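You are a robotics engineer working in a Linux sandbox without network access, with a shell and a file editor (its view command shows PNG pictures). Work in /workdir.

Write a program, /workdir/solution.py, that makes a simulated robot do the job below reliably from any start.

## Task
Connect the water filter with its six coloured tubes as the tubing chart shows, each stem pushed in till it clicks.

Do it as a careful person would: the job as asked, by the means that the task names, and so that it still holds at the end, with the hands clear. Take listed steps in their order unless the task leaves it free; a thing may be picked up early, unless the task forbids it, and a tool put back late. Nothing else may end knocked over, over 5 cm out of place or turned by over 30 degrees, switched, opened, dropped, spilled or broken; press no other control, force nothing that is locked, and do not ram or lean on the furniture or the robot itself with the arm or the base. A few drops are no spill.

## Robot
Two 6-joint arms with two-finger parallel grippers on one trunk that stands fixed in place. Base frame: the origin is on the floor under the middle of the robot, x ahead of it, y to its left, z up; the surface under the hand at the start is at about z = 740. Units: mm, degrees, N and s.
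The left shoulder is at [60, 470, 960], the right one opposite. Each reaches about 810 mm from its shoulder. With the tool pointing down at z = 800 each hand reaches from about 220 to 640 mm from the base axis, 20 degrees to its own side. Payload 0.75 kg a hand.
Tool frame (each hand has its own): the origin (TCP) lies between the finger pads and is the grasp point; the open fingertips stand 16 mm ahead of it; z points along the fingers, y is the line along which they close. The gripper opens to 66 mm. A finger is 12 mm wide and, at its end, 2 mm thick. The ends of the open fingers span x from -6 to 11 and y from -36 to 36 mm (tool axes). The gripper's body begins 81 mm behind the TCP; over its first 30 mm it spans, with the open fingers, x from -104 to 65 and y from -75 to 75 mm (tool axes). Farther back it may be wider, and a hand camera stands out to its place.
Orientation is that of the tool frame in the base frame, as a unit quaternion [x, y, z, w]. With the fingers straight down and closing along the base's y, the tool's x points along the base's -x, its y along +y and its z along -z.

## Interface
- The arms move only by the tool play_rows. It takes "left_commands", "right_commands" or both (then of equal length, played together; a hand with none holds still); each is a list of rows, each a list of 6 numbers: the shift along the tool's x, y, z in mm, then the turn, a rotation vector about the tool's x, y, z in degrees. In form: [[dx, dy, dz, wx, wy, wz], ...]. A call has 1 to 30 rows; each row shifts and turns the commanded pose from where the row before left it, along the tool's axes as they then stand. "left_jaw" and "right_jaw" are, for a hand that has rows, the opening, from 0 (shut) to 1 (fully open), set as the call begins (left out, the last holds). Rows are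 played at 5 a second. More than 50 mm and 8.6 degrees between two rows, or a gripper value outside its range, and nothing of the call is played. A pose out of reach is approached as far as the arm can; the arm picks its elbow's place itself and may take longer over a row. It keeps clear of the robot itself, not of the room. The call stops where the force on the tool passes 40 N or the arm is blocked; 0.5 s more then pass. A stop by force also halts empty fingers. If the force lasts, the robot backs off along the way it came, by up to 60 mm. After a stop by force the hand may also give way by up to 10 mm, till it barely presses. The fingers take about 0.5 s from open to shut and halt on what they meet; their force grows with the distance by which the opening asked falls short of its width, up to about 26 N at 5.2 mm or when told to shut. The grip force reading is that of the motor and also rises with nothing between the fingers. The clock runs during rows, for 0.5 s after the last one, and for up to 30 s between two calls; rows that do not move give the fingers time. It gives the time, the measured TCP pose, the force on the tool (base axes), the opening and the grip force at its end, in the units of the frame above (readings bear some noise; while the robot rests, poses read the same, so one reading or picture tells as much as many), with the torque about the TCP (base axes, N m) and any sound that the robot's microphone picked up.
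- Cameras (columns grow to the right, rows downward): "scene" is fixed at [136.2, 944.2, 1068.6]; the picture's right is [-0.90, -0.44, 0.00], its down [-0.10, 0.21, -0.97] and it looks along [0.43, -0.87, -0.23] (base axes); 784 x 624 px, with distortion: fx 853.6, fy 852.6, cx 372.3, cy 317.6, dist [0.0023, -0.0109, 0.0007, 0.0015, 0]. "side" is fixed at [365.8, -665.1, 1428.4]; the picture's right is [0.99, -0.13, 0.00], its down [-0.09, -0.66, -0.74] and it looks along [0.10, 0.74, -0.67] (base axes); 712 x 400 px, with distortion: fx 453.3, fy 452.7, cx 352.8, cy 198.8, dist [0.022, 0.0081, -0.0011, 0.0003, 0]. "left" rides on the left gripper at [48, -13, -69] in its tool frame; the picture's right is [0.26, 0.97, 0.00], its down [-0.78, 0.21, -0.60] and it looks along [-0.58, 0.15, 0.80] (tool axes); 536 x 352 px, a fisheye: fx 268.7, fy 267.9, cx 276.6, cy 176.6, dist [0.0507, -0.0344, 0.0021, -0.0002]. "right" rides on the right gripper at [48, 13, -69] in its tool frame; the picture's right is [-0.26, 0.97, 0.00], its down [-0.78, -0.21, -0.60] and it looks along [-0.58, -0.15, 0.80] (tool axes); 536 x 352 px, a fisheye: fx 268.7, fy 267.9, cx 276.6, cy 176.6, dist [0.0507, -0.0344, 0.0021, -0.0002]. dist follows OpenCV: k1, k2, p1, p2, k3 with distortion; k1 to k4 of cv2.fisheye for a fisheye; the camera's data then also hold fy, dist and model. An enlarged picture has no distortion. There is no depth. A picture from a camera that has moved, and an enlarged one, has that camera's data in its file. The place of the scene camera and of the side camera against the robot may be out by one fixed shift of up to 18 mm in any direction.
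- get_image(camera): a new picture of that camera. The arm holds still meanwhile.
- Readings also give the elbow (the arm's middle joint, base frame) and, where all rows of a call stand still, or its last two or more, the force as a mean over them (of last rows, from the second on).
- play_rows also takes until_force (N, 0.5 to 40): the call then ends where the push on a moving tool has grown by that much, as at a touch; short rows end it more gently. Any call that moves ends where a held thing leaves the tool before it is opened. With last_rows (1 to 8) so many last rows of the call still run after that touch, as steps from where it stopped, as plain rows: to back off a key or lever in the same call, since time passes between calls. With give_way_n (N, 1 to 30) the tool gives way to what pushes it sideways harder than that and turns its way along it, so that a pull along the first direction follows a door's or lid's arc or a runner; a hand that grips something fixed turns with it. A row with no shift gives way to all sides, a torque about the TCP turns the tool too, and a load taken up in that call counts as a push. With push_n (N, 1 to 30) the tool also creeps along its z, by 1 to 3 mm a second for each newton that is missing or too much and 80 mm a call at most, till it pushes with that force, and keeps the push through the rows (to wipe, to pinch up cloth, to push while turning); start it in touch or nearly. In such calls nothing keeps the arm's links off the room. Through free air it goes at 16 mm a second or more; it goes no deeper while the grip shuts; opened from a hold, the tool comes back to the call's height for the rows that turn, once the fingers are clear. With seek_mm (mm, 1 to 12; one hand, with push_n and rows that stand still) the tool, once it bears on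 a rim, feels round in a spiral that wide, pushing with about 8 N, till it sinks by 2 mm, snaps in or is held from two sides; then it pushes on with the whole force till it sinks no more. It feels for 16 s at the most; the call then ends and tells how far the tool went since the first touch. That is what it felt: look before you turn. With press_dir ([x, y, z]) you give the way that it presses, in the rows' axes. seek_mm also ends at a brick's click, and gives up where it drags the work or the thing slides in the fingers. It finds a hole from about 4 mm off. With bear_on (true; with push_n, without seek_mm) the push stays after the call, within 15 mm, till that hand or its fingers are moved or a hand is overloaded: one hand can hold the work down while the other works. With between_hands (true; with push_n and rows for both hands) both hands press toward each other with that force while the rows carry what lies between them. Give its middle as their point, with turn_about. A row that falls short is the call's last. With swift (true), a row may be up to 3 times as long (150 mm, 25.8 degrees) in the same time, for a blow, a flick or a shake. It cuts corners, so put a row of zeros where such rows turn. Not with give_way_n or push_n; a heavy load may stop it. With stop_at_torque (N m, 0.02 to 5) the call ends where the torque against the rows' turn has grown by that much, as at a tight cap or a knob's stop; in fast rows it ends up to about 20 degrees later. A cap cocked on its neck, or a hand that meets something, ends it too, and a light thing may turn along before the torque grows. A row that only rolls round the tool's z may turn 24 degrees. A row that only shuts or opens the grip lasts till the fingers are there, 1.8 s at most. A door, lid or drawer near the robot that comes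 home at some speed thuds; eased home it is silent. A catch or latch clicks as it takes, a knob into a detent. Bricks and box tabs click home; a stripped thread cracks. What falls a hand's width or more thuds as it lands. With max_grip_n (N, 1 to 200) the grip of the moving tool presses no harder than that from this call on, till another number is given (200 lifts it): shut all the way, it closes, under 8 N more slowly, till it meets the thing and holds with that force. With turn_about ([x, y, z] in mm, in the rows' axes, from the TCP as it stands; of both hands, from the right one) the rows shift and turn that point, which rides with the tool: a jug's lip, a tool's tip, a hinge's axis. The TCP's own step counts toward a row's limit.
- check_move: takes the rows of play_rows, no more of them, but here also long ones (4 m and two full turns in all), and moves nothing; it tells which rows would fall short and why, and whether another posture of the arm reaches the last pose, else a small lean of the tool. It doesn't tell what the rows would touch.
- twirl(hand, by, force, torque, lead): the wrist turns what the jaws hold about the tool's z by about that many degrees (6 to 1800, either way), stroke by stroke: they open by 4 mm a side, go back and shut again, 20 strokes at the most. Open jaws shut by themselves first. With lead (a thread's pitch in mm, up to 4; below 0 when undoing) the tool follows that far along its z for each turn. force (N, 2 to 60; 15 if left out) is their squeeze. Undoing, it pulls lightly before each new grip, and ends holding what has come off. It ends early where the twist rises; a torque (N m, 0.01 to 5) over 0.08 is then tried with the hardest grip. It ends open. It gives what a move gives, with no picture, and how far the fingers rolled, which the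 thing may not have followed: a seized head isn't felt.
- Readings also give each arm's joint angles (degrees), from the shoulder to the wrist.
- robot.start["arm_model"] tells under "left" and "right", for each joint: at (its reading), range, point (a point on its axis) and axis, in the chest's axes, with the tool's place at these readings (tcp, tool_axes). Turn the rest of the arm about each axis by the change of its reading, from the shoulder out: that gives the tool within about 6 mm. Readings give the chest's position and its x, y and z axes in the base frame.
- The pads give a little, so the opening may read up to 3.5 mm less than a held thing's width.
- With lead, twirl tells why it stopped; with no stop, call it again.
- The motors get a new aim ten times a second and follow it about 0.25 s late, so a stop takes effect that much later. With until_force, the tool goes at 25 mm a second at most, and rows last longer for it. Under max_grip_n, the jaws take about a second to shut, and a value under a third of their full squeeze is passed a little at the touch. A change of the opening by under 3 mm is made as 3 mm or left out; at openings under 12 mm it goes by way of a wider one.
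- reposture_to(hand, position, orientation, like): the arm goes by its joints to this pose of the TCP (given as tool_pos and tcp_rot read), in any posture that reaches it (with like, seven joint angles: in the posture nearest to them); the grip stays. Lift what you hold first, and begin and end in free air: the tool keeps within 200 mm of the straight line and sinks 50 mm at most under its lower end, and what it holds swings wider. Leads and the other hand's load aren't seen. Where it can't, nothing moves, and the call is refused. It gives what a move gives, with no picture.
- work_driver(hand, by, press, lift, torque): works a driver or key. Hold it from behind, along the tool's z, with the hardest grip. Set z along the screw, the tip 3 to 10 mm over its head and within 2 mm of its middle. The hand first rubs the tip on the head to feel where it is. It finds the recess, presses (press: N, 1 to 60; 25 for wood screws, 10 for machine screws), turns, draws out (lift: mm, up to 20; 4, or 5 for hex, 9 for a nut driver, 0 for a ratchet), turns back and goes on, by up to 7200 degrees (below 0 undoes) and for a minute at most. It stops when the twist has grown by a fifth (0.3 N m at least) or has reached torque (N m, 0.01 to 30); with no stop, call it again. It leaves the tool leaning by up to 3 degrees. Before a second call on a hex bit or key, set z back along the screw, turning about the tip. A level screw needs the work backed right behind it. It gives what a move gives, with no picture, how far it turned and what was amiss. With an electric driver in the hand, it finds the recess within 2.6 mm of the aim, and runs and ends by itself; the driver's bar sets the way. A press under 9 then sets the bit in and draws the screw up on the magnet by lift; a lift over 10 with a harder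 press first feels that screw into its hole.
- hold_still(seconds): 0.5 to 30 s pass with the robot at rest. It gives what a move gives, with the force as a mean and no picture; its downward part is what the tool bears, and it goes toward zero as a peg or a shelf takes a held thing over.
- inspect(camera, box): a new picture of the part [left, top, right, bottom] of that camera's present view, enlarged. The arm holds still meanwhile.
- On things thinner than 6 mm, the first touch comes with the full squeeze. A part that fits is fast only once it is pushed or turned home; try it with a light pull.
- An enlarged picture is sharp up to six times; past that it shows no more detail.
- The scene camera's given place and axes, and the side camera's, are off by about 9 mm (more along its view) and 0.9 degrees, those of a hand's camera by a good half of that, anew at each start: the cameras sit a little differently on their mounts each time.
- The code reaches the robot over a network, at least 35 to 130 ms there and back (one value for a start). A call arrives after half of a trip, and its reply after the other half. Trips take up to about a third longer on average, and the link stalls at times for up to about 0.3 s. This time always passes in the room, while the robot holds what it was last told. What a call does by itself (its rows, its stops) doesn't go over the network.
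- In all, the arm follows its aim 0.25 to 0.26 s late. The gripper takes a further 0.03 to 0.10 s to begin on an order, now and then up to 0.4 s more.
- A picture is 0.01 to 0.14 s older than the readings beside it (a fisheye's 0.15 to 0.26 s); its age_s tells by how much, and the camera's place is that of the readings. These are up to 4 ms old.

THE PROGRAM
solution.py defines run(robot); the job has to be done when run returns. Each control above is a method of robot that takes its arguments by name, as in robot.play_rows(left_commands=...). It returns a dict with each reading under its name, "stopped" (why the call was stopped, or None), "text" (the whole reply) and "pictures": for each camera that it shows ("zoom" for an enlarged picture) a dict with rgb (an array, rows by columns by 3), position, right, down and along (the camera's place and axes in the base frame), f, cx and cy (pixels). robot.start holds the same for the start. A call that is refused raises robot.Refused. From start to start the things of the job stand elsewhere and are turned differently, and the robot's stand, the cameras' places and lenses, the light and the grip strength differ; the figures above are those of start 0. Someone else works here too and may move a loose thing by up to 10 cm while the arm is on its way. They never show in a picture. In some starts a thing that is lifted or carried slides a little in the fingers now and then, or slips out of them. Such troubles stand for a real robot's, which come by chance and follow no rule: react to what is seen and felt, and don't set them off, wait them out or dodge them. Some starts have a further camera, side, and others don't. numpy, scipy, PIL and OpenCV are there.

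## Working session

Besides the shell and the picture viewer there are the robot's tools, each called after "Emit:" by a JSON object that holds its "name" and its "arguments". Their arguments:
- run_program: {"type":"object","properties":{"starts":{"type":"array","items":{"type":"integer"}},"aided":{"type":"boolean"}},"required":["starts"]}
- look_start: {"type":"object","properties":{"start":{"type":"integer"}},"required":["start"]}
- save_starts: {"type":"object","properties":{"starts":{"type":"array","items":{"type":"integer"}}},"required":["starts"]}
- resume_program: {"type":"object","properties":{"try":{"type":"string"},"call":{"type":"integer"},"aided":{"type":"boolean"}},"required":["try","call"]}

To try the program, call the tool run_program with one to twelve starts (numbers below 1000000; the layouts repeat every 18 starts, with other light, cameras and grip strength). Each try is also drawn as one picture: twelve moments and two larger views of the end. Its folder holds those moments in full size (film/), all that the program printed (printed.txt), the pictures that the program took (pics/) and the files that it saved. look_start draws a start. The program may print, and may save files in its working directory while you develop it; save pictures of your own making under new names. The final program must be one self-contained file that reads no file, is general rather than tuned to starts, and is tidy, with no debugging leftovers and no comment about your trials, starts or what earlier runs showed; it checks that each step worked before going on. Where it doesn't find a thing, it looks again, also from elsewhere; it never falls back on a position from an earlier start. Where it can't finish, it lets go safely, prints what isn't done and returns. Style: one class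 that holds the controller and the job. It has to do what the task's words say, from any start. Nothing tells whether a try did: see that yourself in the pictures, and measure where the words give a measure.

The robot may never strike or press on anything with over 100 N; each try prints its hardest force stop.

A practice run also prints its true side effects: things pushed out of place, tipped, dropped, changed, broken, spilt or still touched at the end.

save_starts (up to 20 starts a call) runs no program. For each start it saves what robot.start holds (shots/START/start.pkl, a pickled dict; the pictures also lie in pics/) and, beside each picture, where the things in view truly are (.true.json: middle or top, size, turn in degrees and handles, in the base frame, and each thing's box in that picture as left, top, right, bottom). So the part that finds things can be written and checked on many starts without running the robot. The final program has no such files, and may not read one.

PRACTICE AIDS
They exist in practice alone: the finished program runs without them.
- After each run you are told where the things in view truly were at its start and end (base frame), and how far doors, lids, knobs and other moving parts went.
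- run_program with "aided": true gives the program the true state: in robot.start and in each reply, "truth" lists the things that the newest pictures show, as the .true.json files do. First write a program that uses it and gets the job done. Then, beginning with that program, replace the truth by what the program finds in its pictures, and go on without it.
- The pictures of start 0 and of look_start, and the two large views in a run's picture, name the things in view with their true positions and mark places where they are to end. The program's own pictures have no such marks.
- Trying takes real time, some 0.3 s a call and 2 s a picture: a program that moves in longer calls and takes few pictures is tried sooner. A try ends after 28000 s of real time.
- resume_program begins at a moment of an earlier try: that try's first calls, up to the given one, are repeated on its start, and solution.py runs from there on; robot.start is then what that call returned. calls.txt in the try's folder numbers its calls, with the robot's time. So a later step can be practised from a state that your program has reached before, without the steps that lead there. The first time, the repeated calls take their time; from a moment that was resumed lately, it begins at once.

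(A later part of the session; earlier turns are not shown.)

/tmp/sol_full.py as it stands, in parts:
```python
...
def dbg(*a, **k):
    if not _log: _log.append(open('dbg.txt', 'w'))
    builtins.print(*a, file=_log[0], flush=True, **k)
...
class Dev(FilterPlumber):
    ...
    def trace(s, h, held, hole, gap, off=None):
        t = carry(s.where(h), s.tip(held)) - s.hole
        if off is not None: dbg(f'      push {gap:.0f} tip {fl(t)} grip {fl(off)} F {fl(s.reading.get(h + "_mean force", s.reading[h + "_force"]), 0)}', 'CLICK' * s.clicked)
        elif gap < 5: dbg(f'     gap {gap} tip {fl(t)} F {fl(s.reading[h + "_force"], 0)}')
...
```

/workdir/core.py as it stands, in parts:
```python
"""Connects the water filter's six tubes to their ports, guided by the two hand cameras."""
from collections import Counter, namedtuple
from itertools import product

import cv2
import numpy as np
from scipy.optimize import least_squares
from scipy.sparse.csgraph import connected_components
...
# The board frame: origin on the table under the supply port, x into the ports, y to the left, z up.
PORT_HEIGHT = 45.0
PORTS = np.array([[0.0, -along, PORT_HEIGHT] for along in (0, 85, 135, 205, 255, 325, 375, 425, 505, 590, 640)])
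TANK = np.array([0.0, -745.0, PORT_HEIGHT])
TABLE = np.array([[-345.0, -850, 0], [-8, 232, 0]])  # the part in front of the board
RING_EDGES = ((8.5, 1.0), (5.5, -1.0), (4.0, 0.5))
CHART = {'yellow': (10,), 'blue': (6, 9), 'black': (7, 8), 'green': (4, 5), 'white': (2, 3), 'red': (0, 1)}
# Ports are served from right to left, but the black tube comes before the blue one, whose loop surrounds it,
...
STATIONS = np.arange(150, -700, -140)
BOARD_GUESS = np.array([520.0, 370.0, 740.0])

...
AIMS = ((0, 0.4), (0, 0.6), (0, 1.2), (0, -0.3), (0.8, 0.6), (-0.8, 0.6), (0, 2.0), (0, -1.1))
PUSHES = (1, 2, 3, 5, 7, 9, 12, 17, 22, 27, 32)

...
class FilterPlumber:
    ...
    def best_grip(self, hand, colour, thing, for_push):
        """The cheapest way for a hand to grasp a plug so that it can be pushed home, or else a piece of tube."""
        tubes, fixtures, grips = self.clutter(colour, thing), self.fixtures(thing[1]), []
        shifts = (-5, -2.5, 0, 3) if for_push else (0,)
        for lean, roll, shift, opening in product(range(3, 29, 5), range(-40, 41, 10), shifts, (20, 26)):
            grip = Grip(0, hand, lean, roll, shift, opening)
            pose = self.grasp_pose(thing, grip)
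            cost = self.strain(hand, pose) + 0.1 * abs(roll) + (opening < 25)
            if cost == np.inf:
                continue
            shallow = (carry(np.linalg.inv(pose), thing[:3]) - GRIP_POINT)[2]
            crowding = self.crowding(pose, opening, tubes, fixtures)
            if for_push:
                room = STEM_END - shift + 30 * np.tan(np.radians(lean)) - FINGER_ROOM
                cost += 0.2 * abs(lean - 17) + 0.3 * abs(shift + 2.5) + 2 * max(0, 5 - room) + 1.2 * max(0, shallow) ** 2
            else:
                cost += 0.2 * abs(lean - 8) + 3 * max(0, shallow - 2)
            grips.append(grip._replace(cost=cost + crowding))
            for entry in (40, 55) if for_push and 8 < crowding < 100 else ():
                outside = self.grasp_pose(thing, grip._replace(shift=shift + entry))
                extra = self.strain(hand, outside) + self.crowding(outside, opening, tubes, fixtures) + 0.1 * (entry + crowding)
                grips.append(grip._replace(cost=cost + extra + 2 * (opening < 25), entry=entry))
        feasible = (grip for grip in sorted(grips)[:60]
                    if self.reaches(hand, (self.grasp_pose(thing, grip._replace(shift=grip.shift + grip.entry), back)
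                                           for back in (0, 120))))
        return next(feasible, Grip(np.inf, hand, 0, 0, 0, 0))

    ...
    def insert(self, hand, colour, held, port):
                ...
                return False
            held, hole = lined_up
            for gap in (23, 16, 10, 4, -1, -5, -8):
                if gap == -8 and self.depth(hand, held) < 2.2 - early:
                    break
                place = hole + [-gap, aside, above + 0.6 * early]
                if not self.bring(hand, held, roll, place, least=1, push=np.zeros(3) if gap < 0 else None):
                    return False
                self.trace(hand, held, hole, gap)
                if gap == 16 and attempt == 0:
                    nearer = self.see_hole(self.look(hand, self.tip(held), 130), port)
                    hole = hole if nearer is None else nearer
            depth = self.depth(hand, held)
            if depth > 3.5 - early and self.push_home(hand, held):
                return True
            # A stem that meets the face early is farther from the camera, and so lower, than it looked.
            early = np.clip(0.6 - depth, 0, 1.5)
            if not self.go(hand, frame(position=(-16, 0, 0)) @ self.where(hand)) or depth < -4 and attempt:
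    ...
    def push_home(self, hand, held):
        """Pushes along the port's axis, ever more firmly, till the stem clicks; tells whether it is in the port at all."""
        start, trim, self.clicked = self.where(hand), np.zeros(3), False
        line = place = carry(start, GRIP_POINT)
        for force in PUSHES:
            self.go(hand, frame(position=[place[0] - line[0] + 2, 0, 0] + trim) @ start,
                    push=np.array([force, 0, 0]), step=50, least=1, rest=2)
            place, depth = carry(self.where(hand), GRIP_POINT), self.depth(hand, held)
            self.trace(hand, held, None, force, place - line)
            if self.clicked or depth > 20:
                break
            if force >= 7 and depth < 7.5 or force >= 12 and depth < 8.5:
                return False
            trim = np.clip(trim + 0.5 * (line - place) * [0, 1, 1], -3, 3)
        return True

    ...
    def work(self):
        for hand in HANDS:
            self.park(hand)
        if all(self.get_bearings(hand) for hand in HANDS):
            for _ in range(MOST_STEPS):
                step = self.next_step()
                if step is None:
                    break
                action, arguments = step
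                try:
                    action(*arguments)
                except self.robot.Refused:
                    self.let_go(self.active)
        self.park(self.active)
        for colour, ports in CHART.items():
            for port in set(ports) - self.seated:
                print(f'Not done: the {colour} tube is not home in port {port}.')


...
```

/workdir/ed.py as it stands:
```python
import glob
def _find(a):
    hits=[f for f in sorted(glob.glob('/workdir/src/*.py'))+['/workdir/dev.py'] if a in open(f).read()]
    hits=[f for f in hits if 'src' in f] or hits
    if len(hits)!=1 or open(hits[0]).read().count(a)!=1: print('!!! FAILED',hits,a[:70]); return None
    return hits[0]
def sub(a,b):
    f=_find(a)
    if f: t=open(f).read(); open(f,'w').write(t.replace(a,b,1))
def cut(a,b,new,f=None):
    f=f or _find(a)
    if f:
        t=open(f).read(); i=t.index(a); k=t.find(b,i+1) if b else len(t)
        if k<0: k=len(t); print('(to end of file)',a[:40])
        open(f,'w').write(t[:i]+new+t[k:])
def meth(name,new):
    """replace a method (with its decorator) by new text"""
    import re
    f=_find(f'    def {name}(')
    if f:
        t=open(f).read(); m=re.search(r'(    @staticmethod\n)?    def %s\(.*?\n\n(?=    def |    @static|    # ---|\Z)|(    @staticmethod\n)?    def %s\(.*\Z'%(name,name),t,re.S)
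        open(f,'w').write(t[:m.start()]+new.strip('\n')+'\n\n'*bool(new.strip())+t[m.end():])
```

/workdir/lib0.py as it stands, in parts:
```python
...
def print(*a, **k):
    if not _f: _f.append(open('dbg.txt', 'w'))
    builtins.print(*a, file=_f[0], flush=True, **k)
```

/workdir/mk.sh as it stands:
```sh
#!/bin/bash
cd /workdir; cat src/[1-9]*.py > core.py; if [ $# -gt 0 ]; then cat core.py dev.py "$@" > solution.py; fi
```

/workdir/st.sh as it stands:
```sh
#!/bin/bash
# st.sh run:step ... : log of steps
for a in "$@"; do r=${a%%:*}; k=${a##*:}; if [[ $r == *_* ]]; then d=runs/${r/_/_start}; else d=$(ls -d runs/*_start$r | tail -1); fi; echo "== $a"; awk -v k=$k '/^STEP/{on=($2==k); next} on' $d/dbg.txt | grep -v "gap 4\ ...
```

```bash
cd /workdir && cat > t43.py <<'E'
import glob,re
from collections import Counter
C=Counter(); F=Counter()
for run in glob.glob('runs/03[3-9]_*')+glob.glob('runs/04*'):
    try: T=open(run+'/dbg.txt').read().split('STEP ')[1:]
    except: continue
    for s in T:
        if 'push ' not in s or 'RESULT' not in s: continue
        last=s[s.rfind('      push 1 '):]
        n=last.count('STOP'); ok='True call' in s
        C[(ok,n)]+=1
        if ok: F[re.findall(r'push (\d+) tip',last)[-1]]+=1
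print(sorted(C.items())); print(sorted(F.items(),key=lambda x:int(x[0])))
E
python3 t43.py; ./st.sh 49:9 50:11 56:2 56:8 48:3| cut -c1-130 | grep -v "push [79] \|gap -1" | head -150
```

```text
[((False, 0), 3), ((False, 1), 1), ((False, 3), 6), ((False, 4), 5), ((True, 0), 157), ((True, 1), 28), ((True, 2), 7)]
[('7', 8), ('9', 43), ('12', 52), ('17', 68), ('22', 19), ('27', 2)]
== 49:9
CONNECT blue port 6 cost 0 at -118 -429 2 59 -3 grip 31 left 3 0 -5 26 40
  v143 take blue -123.0 -425.6 5.0 59.5 -2.4 fit 0.45
  v144 take blue -123.1 -426.1 7.5 59.0 -2.1 fit 0.37
  grip 13.9 call 569
  v145 held blue 5.1 0.2 -12.4 0.2 -1.1 fit 0.61 tip -33.1 0.3 12.9 w 13.8
  v146 held blue 5.4 -0.1 -12.9 -0.2 -0.9 fit 0.31 tip -33.4 -0.2 13.3 w 13.8
    hole 0.0 0.2 -0.9
    hole 0.0 0.1 -0.7
     gap -5 tip 2.6 -0.5 -0.7 F -14 7 2
     gap -8 tip 5.0 -1.1 -1.5 F -15 8 2
   STOP 591 stopped in row 3 (left hand): the force on the tool passed its limit at 40 N (the readings are from after the stop); t
      push 12 tip 8.4 -1.0 -1.9 grip 3.5 -0.5 0.5 F -36 13 5 
  v148 held blue 5.5 -0.0 -13.3 -0.1 0.7 fit 0.39 tip -33.5 -0.1 13.0 w 13.6
    hole 0.0 0.3 -0.8
     gap -5 tip 3.3 -1.1 -0.9 F -14 7 1
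     gap -8 tip 5.2 -1.1 -1.2 F -17 7 1
  v149 held blue 5.5 -0.0 -13.4 -1.1 1.1 fit 0.28 tip -33.5 -0.6 12.9 w 13.6
    hole 0.0 0.5 -0.9
     gap -5 tip 2.8 -1.4 -0.2 F -15 7 2
     gap -8 tip 5.4 -1.8 -1.0 F -17 8 1
  v150 held blue 5.4 -0.1 -13.2 -0.9 0.7 fit 0.29 tip -33.4 -0.5 12.9 w 13.6
    hole 0.0 0.2 -0.6
     gap -5 tip 3.0 -1.1 -0.8 F -15 6 2
     gap -8 tip 5.4 -1.3 -1.5 F -17 7 3
  v151 held blue 5.7 0.0 -13.5 0.0 1.6 fit 0.41 tip -33.7 0.0 12.8 w 13.6
    hole 0.0 0.4 -0.5
     gap -5 tip 2.7 -0.8 -0.9 F -15 7 2
     gap -8 tip 5.3 -1.2 -1.7 F -12 6 1
  v152 held blue 5.4 -0.1 -13.3 0.4 1.3 fit 0.38 tip -33.4 0.1 12.6 w 13.6
    hole 0.0 0.2 -0.5
     gap -5 tip 2.9 -1.3 -1.3 F -9 4 3
     gap -8 tip 5.1 -0.7 -2.0 F -15 7 3
  v153 held blue 5.5 -0.1 -13.4 -0.7 1.4 fit 0.28 tip -33.5 -0.4 12.7 w 13.6
    hole 0.0 0.1 -0.6
     gap -5 tip 1.8 -1.1 1.2 F -17 8 3
  v154 held blue 5.2 -0.3 -12.8 1.0 1.3 fit 0.35 tip -33.2 0.1 12.2 w 13.6
    hole 0.0 0.2 -0.8
     gap -5 tip 4.5 -0.5 -0.9 F -14 7 3
     gap -8 tip 5.6 -0.8 -1.2 F -15 8 4
RESULT blue 6 False call 707
== 50:11
CONNECT green port 4 cost 0 at -86 -207 9 45 0 grip 1 left 18 0 -2 26 0
  v170 take green -84.2 -205.2 6.1 45.7 0.0 fit 0.70
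  v171 take green -84.6 -205.5 6.8 45.7 -0.3 fit 0.66
  grip 14.4 call 660
  v172 held green 1.4 0.2 -13.0 1.2 -9.9 fit 0.41 tip -29.0 0.8 17.9 w 14.0
  v173 held green 1.2 -0.1 -13.1 0.4 -10.4 fit 0.28 tip -28.8 0.1 18.2 w 14.0
    hole 0.0 0.2 0.1
    hole 0.0 -0.1 0.4
     gap -5 tip 0.9 -1.6 -1.1 F -19 7 5
  v175 held green 1.3 0.0 -13.5 1.0 -8.8 fit 0.28 tip -28.9 0.6 17.8 w 13.7
    hole 0.0 0.3 0.2
     gap -5 tip 1.0 -2.1 -1.1 F -19 8 5
  v176 held green 1.3 -0.2 -13.8 1.5 -6.1 fit 0.30 tip -29.1 0.5 16.8 w 13.7
    hole 0.0 0.3 0.3
     gap -5 tip 0.8 -2.1 -1.1 F -20 8 5
  v177 held green 1.6 0.2 -14.4 -0.1 -3.9 fit 0.24 tip -29.6 0.2 16.3 w 13.7
    hole 0.0 0.2 0.1
     gap -5 tip 1.4 -1.6 -1.8 F -19 8 4
  v178 held green 1.3 0.0 -14.4 0.9 -0.7 fit 0.35 tip -29.3 0.5 14.8 w 13.7
    hole 0.0 -0.2 0.3
     gap -5 tip 1.0 -0.8 -2.9 F -22 9 3
  v179 held green 1.4 -0.1 -14.7 -1.6 3.0 fit 0.26 tip -29.4 -0.9 13.3 w 13.7
    hole 0.0 0.2 -0.0
     gap -5 tip -0.5 -0.7 -0.4 F -35 14 10
  v180 held green 2.0 0.4 -15.3 -1.7 12.8 fit 0.33 tip -29.2 -0.4 9.1 w 13.7
RESULT green 4 False call 737
== 56:2
MOVE green port -180 cost 0 at -254 -515 3 124 grip 5 right 30 -15 0 24 0
   UNREACHABLE <genexpr> right -251 -530 26
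  pinch None
== 56:8
CONNECT blue port 6 cost 0 at -102 -434 9 53 0 grip 7 right 18 10 -2 20 0
  v138 take blue -101.2 -431.9 6.3 52.4 0.4 fit 0.61
  v139 take blue -100.6 -430.8 5.3 51.8 -0.2 fit 0.49
  grip 14.4 call 502
  v140 held blue 1.3 -0.4 -12.6 1.0 -15.5 fit 0.64 tip -28.3 0.1 20.1 w 14.4
  v141 held blue 1.1 -0.1 -12.5 0.7 -15.2 fit 0.56 tip -28.2 0.2 19.8 w 14.4
    hole 0.0 0.2 0.3
    hole 0.0 0.3 -0.1
     gap -5 tip 3.0 0.6 -1.3 F -17 -14 2
     gap -8 tip 3.2 0.6 -1.3 F -21 -17 6
  v143 held blue 0.9 -0.1 -12.1 0.2 -13.4 fit 0.57 tip -28.2 -0.0 18.6 w 14.4
    hole 0.0 0.2 0.2
     gap -5 tip 2.9 0.3 -1.1 F -19 -16 3
     gap -8 tip 3.0 0.4 -1.1 F -23 -19 6
  v144 held blue 1.0 -0.1 -12.0 0.1 -12.0 fit 0.55 tip -28.4 -0.1 17.8 w 14.4
    hole 0.0 0.4 0.3
     gap -5 tip 1.4 1.6 0.5 F -16 -14 1
  v145 held blue 1.0 -0.2 -12.3 0.0 -11.7 fit 0.55 tip -28.4 -0.1 17.9 w 14.4
    hole 0.0 0.4 -0.4
     gap -5 tip 3.1 0.2 -1.2 F -21 -18 7
     gap -8 tip 3.1 0.5 -2.0 F -24 -18 6
  v146 held blue 1.0 -0.2 -12.2 -0.2 -7.7 fit 0.52 tip -28.7 -0.3 15.9 w 14.4
    hole 0.0 0.3 0.2
     gap -5 tip 1.5 1.4 0.7 F -8 -5 3
  v147 held blue 0.7 -0.1 -11.6 -0.1 -7.9 fit 0.51 tip -28.5 -0.1 15.5 w 14.4
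    hole 0.0 0.5 0.0
     gap -5 tip 3.8 -0.4 -0.2 F -16 -13 1
     gap -8 tip 5.1 -0.2 -0.6 F -16 -12 1
      push 12 tip 13.2 -0.1 -0.8 grip 8.1 0.2 0.0 F -34 -17 1 
   STOP 578 stopped in row 2 (right hand): the force on the tool passed its limit at 40 N (the readings are from after the stop); 
      push 17 tip 14.5 -0.6 -0.8 grip 9.5 -0.3 -0.1 F -0 -2 -1 
   STOP 579 stopped in row 3 (right hand): the force on the tool passed its limit at 40 N (the readings are from after the stop); 
      push 22 tip 15.9 -0.4 -0.5 grip 10.8 -0.0 0.1 F -30 -8 -2 CLICK
RESULT blue 6 True call 584
== 48:3
MOVE green port -135 cost 0 at -218 -390 22 -103 grip 2 left 30 0 0 24 0
  grip 0.7 call 255
  grip 0.0 call 262
  pinch None
```

```bash
cd /workdir && awk -v k=9 '/^STEP/{on=($2==k); next} on' runs/035_start49/dbg.txt | cut -c1-110 | head -60; python3 tv.py 4 400 49:9:2,3,5,6 50:11:3,5,7,9 
```

```text
CONNECT blue port 6 cost 0 at -118 -429 2 59 -3 grip 31 left 3 0 -5 26 40
  v143 take blue -123.0 -425.6 5.0 59.5 -2.4 fit 0.45
  v144 take blue -123.1 -426.1 7.5 59.0 -2.1 fit 0.37
  grip 13.9 call 569
  v145 held blue 5.1 0.2 -12.4 0.2 -1.1 fit 0.61 tip -33.1 0.3 12.9 w 13.8
  v146 held blue 5.4 -0.1 -12.9 -0.2 -0.9 fit 0.31 tip -33.4 -0.2 13.3 w 13.8
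    hole 0.0 0.2 -0.9
    hole 0.0 0.1 -0.7
     gap 4 tip -3.7 0.3 0.2 F -13 7 3
     gap -1 tip 1.3 -0.2 0.8 F -13 5 3
     gap -5 tip 2.6 -0.5 -0.7 F -14 7 2
     gap -8 tip 5.0 -1.1 -1.5 F -15 8 2
      push 1 tip 5.4 -1.1 -1.6 grip 0.4 0.1 0.1 F -15 8 3 
      push 2 tip 6.1 -1.0 -1.5 grip 1.1 0.2 0.2 F -15 7 3 
      push 3 tip 7.0 -1.1 -1.4 grip 2.1 0.2 0.4 F -20 9 3 
      push 5 tip 7.9 -1.3 -1.6 grip 2.9 -0.1 0.1 F -19 8 4 
      push 7 tip 8.3 -1.4 -1.7 grip 3.4 -0.5 0.3 F -27 11 5 
      push 9 tip 8.6 -1.1 -1.8 grip 3.6 -0.5 0.4 F -33 12 5 
   STOP 591 stopped in row 3 (left hand): the force on the tool passed its limit at 40 N (the readings are fro
      push 12 tip 8.4 -1.0 -1.9 grip 3.5 -0.5 0.5 F -36 13 5 
  v148 held blue 5.5 -0.0 -13.3 -0.1 0.7 fit 0.39 tip -33.5 -0.1 13.0 w 13.6
    hole 0.0 0.3 -0.8
     gap 4 tip -3.8 0.2 -0.0 F -13 7 1
     gap -1 tip 0.5 -0.0 -0.3 F -11 6 3
     gap -5 tip 3.3 -1.1 -0.9 F -14 7 1
     gap -8 tip 5.2 -1.1 -1.2 F -17 7 1
      push 1 tip 6.6 -1.1 -1.6 grip 1.4 0.0 -0.3 F -17 9 4 
      push 2 tip 6.7 -1.2 -1.6 grip 1.5 0.1 -0.2 F -18 9 3 
      push 3 tip 7.0 -1.2 -1.6 grip 1.8 -0.1 0.0 F -19 9 4 
      push 5 tip 7.2 -1.1 -1.6 grip 2.0 -0.1 0.1 F -17 6 4 
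      push 7 tip 7.5 -1.1 -1.6 grip 2.3 -0.3 0.2 F -27 10 4 
  v149 held blue 5.5 -0.0 -13.4 -1.1 1.1 fit 0.28 tip -33.5 -0.6 12.9 w 13.6
    hole 0.0 0.5 -0.9
     gap 4 tip -3.3 0.3 1.3 F -12 7 3
     gap -1 tip 1.3 -0.1 1.3 F -12 6 3
     gap -5 tip 2.8 -1.4 -0.2 F -15 7 2
     gap -8 tip 5.4 -1.8 -1.0 F -17 8 1
      push 1 tip 6.5 -1.5 -1.0 grip 1.1 0.2 0.1 F -18 10 4 
      push 2 tip 6.8 -1.6 -1.1 grip 1.4 -0.0 0.3 F -21 11 4 
      push 3 tip 7.2 -1.8 -1.2 grip 1.8 -0.3 0.3 F -14 6 8 
      push 5 tip 7.2 -1.7 -1.2 grip 1.9 -0.3 0.4 F -23 10 7 
      push 7 tip 7.3 -1.7 -1.2 grip 2.0 -0.4 0.4 F -28 12 6 
  v150 held blue 5.4 -0.1 -13.2 -0.9 0.7 fit 0.29 tip -33.4 -0.5 12.9 w 13.6
    hole 0.0 0.2 -0.6
     gap 4 tip -4.1 0.3 -0.3 F -12 7 3
     gap -1 tip 1.3 -0.1 -0.5 F -13 8 3
     gap -5 tip 3.0 -1.1 -0.8 F -15 6 2
     gap -8 tip 5.4 -1.3 -1.5 F -17 7 3
      push 1 tip 6.2 -1.5 -1.3 grip 0.9 -0.2 0.3 F -17 9 4 
      push 2 tip 6.8 -1.4 -1.6 grip 1.4 -0.2 0.2 F -20 10 5 
      push 3 tip 7.0 -1.4 -1.6 grip 1.6 -0.2 0.2 F -21 10 5 
      push 5 tip 7.0 -1.5 -1.6 grip 1.6 -0.3 0.2 F -25 10 5 
      push 7 tip 7.4 -1.4 -1.7 grip 2.0 -0.6 0.3 F -29 12 5 
  v151 held blue 5.7 0.0 -13.5 0.0 1.6 fit 0.41 tip -33.7 0.0 12.8 w 13.6
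    hole 0.0 0.4 -0.5
     gap 4 tip -3.2 2.0 0.3 F -8 4 2
     gap -1 tip 0.5 0.6 0.2 F -13 7 2
     gap -5 tip 2.7 -0.8 -0.9 F -15 7 2
     gap -8 tip 5.3 -1.2 -1.7 F -12 6 1
      push 1 tip 6.4 -1.0 -1.7 grip 1.1 0.1 0.1 F -16 9 3 
```

View /workdir/v/m.png

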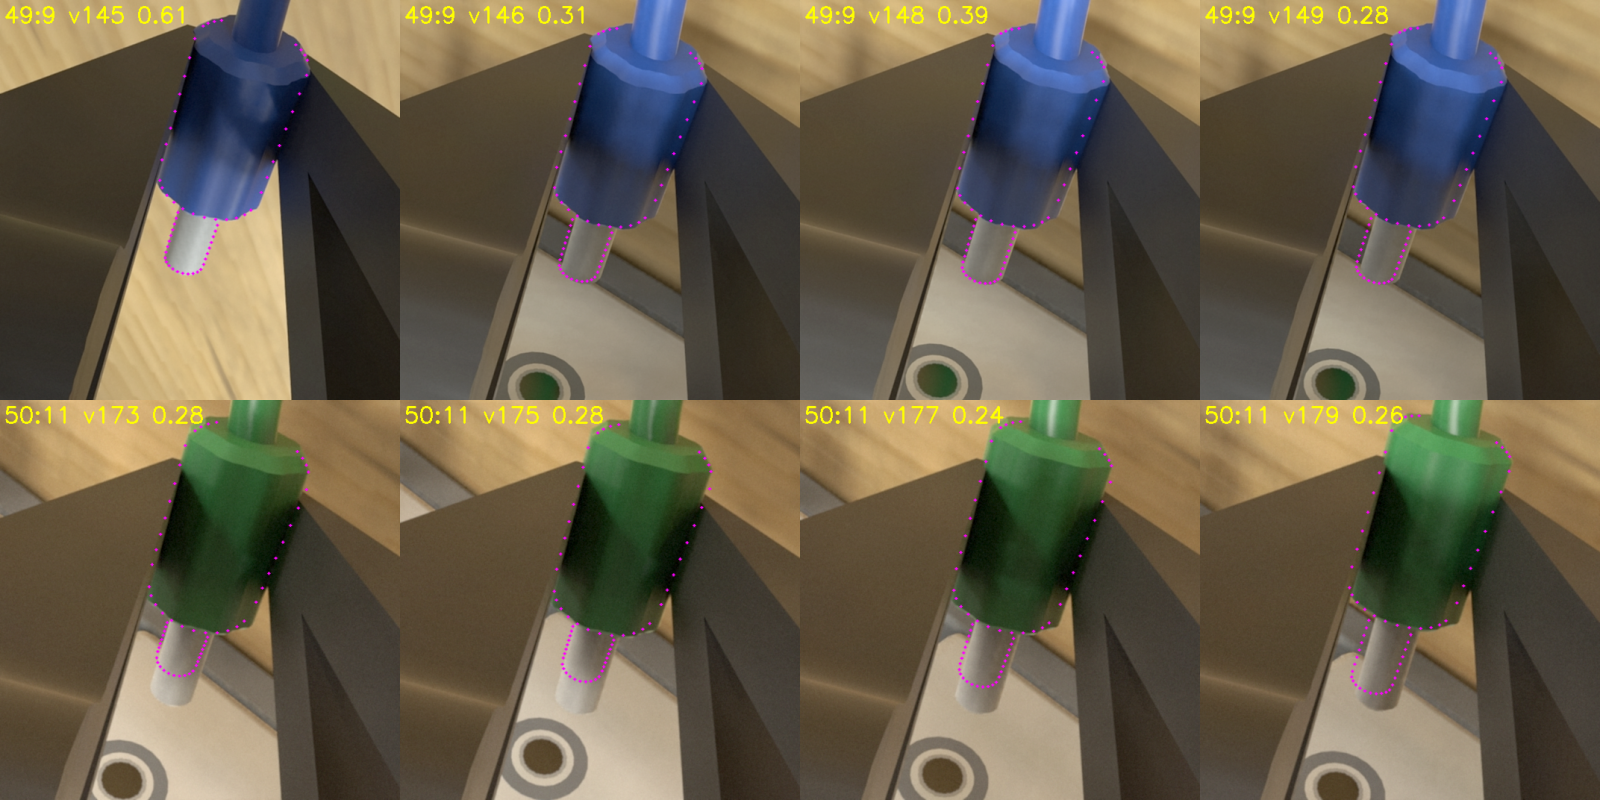

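```bash
cd /workdir && cat > t44.py <<'E'
import glob,re
import numpy as np
R=[]
for run in sorted(glob.glob('runs/0[234]*_*')):
    if int(run[5:8])<28: continue
    try: T=open(run+'/dbg.txt').read().split('STEP ')[1:]
    except: continue
    for s in T:
        if 'push ' not in s or 'RESULT' not in s or ' held ' not in s: continue
        h=re.findall(r'held \w+ (\S+) (\S+) (\S+) (\S+) (\S+) fit',s)[-1]; x,y,z,yaw,p=map(float,h)
        port=int(re.search(r'port (\d+)',s)[1]); d=[float(a) for a in re.findall(r'push \d+ tip (\S+)',s)]
        room=28+x+30*np.tan(np.radians(-p))-34.5
        R.append((room,-p,x,z,port,'True call' in s,d[-1],run[5:],s.split()[0]))
R.sort()
for r in R[:24]: print('room %.1f lean %.0f x %.1f z %.1f port %d ok %s depth %.1f %s:%s'%r)
print('fail'); 
for r in R[24:]:
    if not r[5]: print('room %.1f lean %.0f x %.1f z %.1f port %d ok %s depth %.1f %s:%s'%r)
A=np.array([r[:7] for r in R],float)
for lo,hi in((0,8),(8,12),(12,16),(16,20),(20,24),(24,40)):
    m=(A[:,1]>=lo)&(A[:,1]<hi); print(lo,hi,m.sum(),A[m,5].mean().round(2),np.median(A[m&(A[:,5]>0),6]))
E
python3 t44.py; python3 tv.py 4 400 50:11:0,1,2,3
```

```text
room -3.3 lean 10 x -2.2 z -12.1 port 7 ok False depth 14.9 030_start36:12
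room -2.8 lean 4 x 1.8 z -12.8 port 6 ok False depth 5.3 030_start37:14
room -2.0 lean -1 x 5.2 z -12.8 port 6 ok False depth 6.6 035_start49:9
room -1.6 lean 8 x 0.7 z -11.6 port 6 ok True depth 15.9 035_start56:8
room -0.6 lean 10 x 0.8 z -13.8 port 7 ok False depth 11.9 034_start47:8
room 0.4 lean 15 x -1.1 z -12.1 port 7 ok False depth 15.0 030_start39:10
room 0.6 lean 24 x -6.1 z -10.3 port 7 ok False depth 15.2 034_start54:9
room 1.1 lean 23 x -4.9 z -14.9 port 9 ok True depth 17.9 034_start47:10
room 1.3 lean 10 x 2.3 z -13.1 port 5 ok True depth 15.6 029_start43:8
room 1.3 lean 16 x -1.0 z -14.3 port 0 ok True depth 16.1 030_start37:26
room 1.4 lean 14 x 0.2 z -12.3 port 3 ok True depth 16.2 034_start46:20
room 1.6 lean 10 x 2.5 z -12.2 port 4 ok True depth 17.8 030_start44:17
room 1.6 lean 23 x -4.6 z -14.8 port 9 ok True depth 15.5 030_start41:16
room 1.6 lean 17 x -0.8 z -13.7 port 3 ok True depth 15.4 034_start48:34
room 2.0 lean 14 x 1.0 z -12.4 port 3 ok True depth 16.0 029_start43:10
room 2.1 lean 6 x 5.2 z -13.1 port 10 ok True depth 17.7 034_start51:5
room 2.1 lean 12 x 2.1 z -15.6 port 6 ok True depth 16.2 035_start48:10
room 2.2 lean 23 x -3.9 z -10.4 port 9 ok True depth 17.3 034_start46:15
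room 2.2 lean 23 x -4.2 z -8.5 port 6 ok True depth 15.9 034_start46:17
room 2.4 lean 14 x 1.2 z -12.1 port 4 ok True depth 17.2 034_start46:19
room 2.5 lean 23 x -3.7 z -12.5 port 9 ok True depth 17.1 030_start39:12
room 2.5 lean 16 x 0.5 z -12.0 port 2 ok True depth 17.4 034_start48:39
room 2.5 lean 12 x 2.9 z -15.5 port 6 ok True depth 19.5 034_start48:21
room 2.5 lean 17 x -0.3 z -16.7 port 6 ok True depth 17.3 030_start36:16
fail
room 2.8 lean 24 x -3.7 z -15.6 port 9 ok False depth 19.7 034_start52:6
room 3.1 lean 6 x 6.3 z -13.8 port 6 ok False depth 12.2 035_start43:11
room 3.2 lean 17 x 0.6 z -12.3 port 2 ok False depth 6.3 034_start51:25
room 3.7 lean 10 x 4.6 z -20.3 port 3 ok False depth 22.9 035_start56:11
room 5.2 lean 23 x -1.2 z -14.2 port 9 ok False depth 20.9 030_start40:15
room 5.6 lean 22 x -0.3 z -13.5 port 6 ok False depth 6.4 034_start47:14
room 5.6 lean 29 x -4.3 z -8.2 port 8 ok False depth 14.4 035_start49:5
room 5.7 lean 27 x -2.8 z -11.1 port 6 ok False depth 16.8 035_start49:13
room 7.4 lean 21 x 2.6 z -13.6 port 2 ok False depth 5.9 030_start42:16
room 11.3 lean 32 x -0.8 z -16.5 port 6 ok False depth 14.5 035_start50:8
0 8 5 0.6 17.4
8 12 20 0.85 17.0
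12 16 43 0.98 17.15
16 20 185 0.99 17.2
20 24 26 0.81 17.0
24 40 11 0.73 17.15
```

View /workdir/v/m.png

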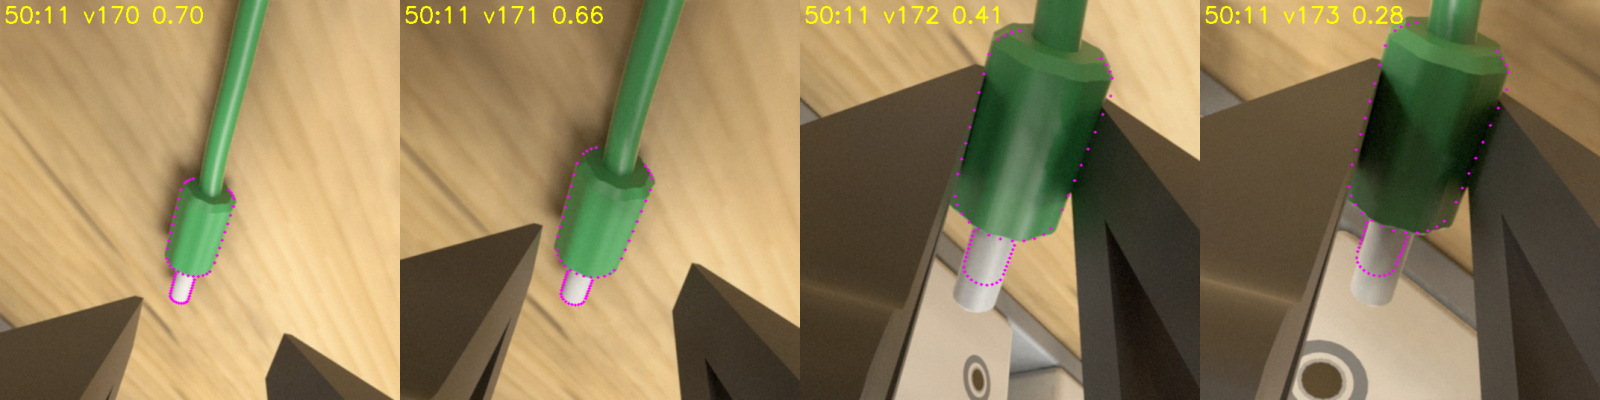

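```bash
cd /workdir && cat > e_.py <<'E'
from ed import *
sub("PUSHES = (1, 2, 3, 5, 7, 9, 12, 17, 22, 27, 32)","PUSHES = (1, 2, 3, 5, 7, 9, 12, 17, 22, 27)")
sub("""                cost += 0.2 * abs(lean - 17) + 0.3 * abs(shift + 2.5) + 2 * max(0, 5 - room) + 1.2 * max(0, shallow) ** 2
""","""                cost += 0.2 * abs(lean - 17) + 0.3 * abs(shift + 2.5)
                cost += 0.9 * max(0, 5 - room) ** 2 + 1.2 * max(0, shallow) ** 2
""")
sub("""                self.trace(hand, held, hole, gap)
""","")
sub("""            self.trace(hand, held, None, force, place - line)
""","")
sub('''"""Connects the water filter's six tubes to their ports, guided by the two hand cameras."""
''','''"""Connects the water filter's six tubes to their ports, guided by the two hand cameras.

Each hand first calibrates its camera against its own fingers and the row of ports. Then, step by step, the robot
pictures the table and either sorts a tangled tube into its lane, shifts a plug that can't be grasped, or takes a
plug to its port and pushes it in till it clicks. The next pictures show how that went and decide the next step.
"""
''')
sub("""PORT_HEIGHT = 45.0
""","""PORT_HEIGHT = 45.0
PORT_NAMES = ('supply out', 'sediment in', 'sediment out', 'carbon in', 'carbon out', 'membrane in',
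              'membrane pure', 'membrane waste', 'drain in', 'faucet in', 'faucet tank')
""")
sub("""RING_EDGES = ((8.5, 1.0), (5.5, -1.0), (4.0, 0.5))
CHART""","""RING_EDGES = ((8.5, 1.0), (5.5, -1.0), (4.0, 0.5))  # radii in a port's face, and how much brighter it gets outward

# The tubing chart, by the ports' places in the row. The yellow tube comes fixed to the tank.
CHART""")
sub("""BOARD_GUESS = np.array([520.0, 370.0, 740.0])""","""BOARD_GUESS = np.array([520.0, 370.0, 740.0])  # in the base frame; only where the search for the ports begins""")
sub("""            for port in set(ports) - self.seated:
                print(f'Not done: the {colour} tube is not home in port {port}.')""","""            for port in sorted(set(ports) - self.seated):
                print(f'Not done: the {colour} tube is not home in the {PORT_NAMES[port]} port.')""")
E
python3 e_.py; ./mk.sh; awk 'length>120 {print FILENAME":"FNR": "length}' src/*.py | wc -l;  awk 'length>120 {print FILENAME":"FNR": "$0}' src/*.py; python3 -m pyflakes core.py 2>&1 | head
```

```text
36
src/2arm.py:79:             rows.append([*row[:3, 3].round(1), *np.degrees(turn_vector(row)).round(2)])  # as finely as the robot takes them
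src/2arm.py:98:             self.reading = self.robot.reposture_to(hand=hand, position=goal[:3, 3].tolist(), orientation=orientation, **options)
src/4plug.py:23:                 black=ramp(light, -0.2, -0.55) * plain * ramp(cool, -0.43 - 0.15 * view['shade'], -0.28) * ramp(cool, 0.26, 0.14),
src/4plug.py:29:         """The pixels of a tube's colour in a survey; for black and white, without wide areas and thin gleams or fringes."""
src/4plug.py:34:         corners = np.clip([[0, 1, 0], [0, -1, 0], [-1, -1, 0], [-1, 1, 0]] * np.array([500, 450, 0]) + [0, middle, 0], *TABLE)
src/4plug.py:74:         labels = connected_components(tree.sparse_distance_matrix(tree, 20, output_type='coo_matrix'), directed=False)[1]
src/4plug.py:75:         return cloud[np.isin(labels[len(anchors):], labels[:len(anchors)] if anchors else np.bincount(labels, minlength=1).argmax())]
src/4plug.py:169:         """The part of a picture around a plug, blurred to a scale in mm, as (that scale, corner, colours, log picture)."""
src/4plug.py:175:         kinds = np.dstack([self.likeness(view, kind, window) * (1 if held else view['open'][window]) for kind in (colour, 'white')])
src/4plug.py:181:         if not held and start[0] + STEM_END * np.cos(start[3]) > -10:  # the stem is in a port or lost against the blocks
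src/4plug.py:183:             shares, spread = (0.45, 0.3, 0.25, 0, 0), np.array([3, 0.7, 0.4, 0.02, 0.02]) if stuck else spread * [1, 1, 1, 1, 0.1]
src/4plug.py:197:                 inner, outer = (project(view, (np.concatenate(part, 1) - eye) @ camera[:3, :3]) - corner for part in parts)
src/5job.py:32:         own = [port for port in range(len(PORTS)) if side * (PORTS[port, 1] + BOARD_GUESS[1] + self.calibration[hand][1]) > -60]
src/6plan.py:4:         """What it costs the arm to take a pose: nothing unless it is stretched, its wrist straight or the stand too near."""
src/6plan.py:12:         return 0.15 * max(0, stretch - longest + 45) + 0.06 * max(0, 30 - np.degrees(np.arccos(forearm @ pose[:3, 2]))) ** 2
src/6plan.py:35:         caught, trodden, brushed = (min(1, (touched & loose & kind).sum() / 12) for kind in (aside < 1, length < 15, True))
src/6plan.py:79:                 extra = self.strain(hand, outside) + self.crowding(outside, opening, tubes, fixtures) + 0.1 * (entry + crowding)
src/6plan.py:103:         for x, y, twist in product(range(-230, -50, 15), plug[1] + np.arange(-330, 331, 15), {0, -np.clip(plug[3], -1.2, 1.2)}):
src/6plan.py:106:             cost = 0.02 * (way + abs(y - PORTS[port, 1])) + 20 * (way < 35) + 3 * abs(twist) + 15 * max(0, abs(yaw) - 0.9)
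src/6plan.py:138:         return next((port for port in CHART[colour] if tip[0] > 2 and (abs(plug[:3] - PORTS[port])[1:] < [6, 10]).all()), None)
src/6plan.py:187:                                 best = cost + grip.cost + 1.5 * k + price, (self.shift, (colour, piece, port, grip, goal))
src/6sort.py:19:         areas = cv2.connectedComponentsWithStats(cv2.erode(free, np.ones((2, 2))), connectivity=4)[2][1:, cv2.CC_STAT_AREA]
src/6sort.py:29:             astray = max(high, -low * (colour != 'black')) > 90 + 20 * moves + 150 * shifts or (np.cos(ends[:, 3]) < 0).any()
src/6sort.py:75:             end = frame(turn([0, 0, -yaw_of(axis)]), (WAITING_X + STEM_END - length + forward, y, 5)) @ frame(position=-piece[:3]) @ start
src/6sort.py:78:         rise = [(0.02, 0.22 * length), (0.08, 0.43 * length), (0.2, 0.65 * length), (0.4, 0.8 * length), (0.4, length + 50)]
src/6sort.py:80:         fall = [(0.85, length + 50), (0.85, length + 12), (0.5, length - 12), (0.25, 0.76 * length), (0.08, 0.48 * length),
src/6sort.py:82:         return ([self.drawn_in(hand, frame(position=ahead * length * axis + [0, 0, up]) @ start, 0.45 * up) for ahead, up in rise]
src/6sort.py:83:                 + [self.drawn_in(hand, frame(position=(ahead * length, 0, up)) @ end, 55 * ahead) for ahead, up in fall])
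src/7act.py:29:         """Draws what is held from under other tubes, the way the fingers came or else backward, and raises it above them."""
src/7act.py:33:                 self.go(hand, frame(position=(min(0, -60 - grip[0]), 0, max(0, CARRY_HEIGHT - grip[2]))) @ pose, step=15))
src/7act.py:36:         return self.go(hand, frame(position=(0, 0, 70)) @ goal, step=15) and self.go(hand, frame(position=(0, 0, 2)) @ goal, step=12)
src/7act.py:50:         if not (self.go(hand, self.grasp_pose(piece, grip, 120), opening=grip.opening) and self.descend(piece, grip, [45])):
src/7act.py:85:         if piece is not None and all(self.go(grip.hand, pose, step=20) for pose in self.carry_path(colour, ends, piece, grip, y)):
src/7act.py:123:         place = PORTS[port] - [30, 0, 0] - SIDE[hand] * max(0, hidden) * attitude(roll=roll)[:, 1]  # peers past the finger
src/7act.py:125:             if not (self.bring(hand, held, roll, place + [-8, 0, 3], step=10) and self.bring(hand, held, roll, place, least=1)):
src/7act.py:169:         """Pushes along the port's axis, ever more firmly, till the stem clicks; tells whether it is in the port at all."""
python3.13: No module named pyflakes
```

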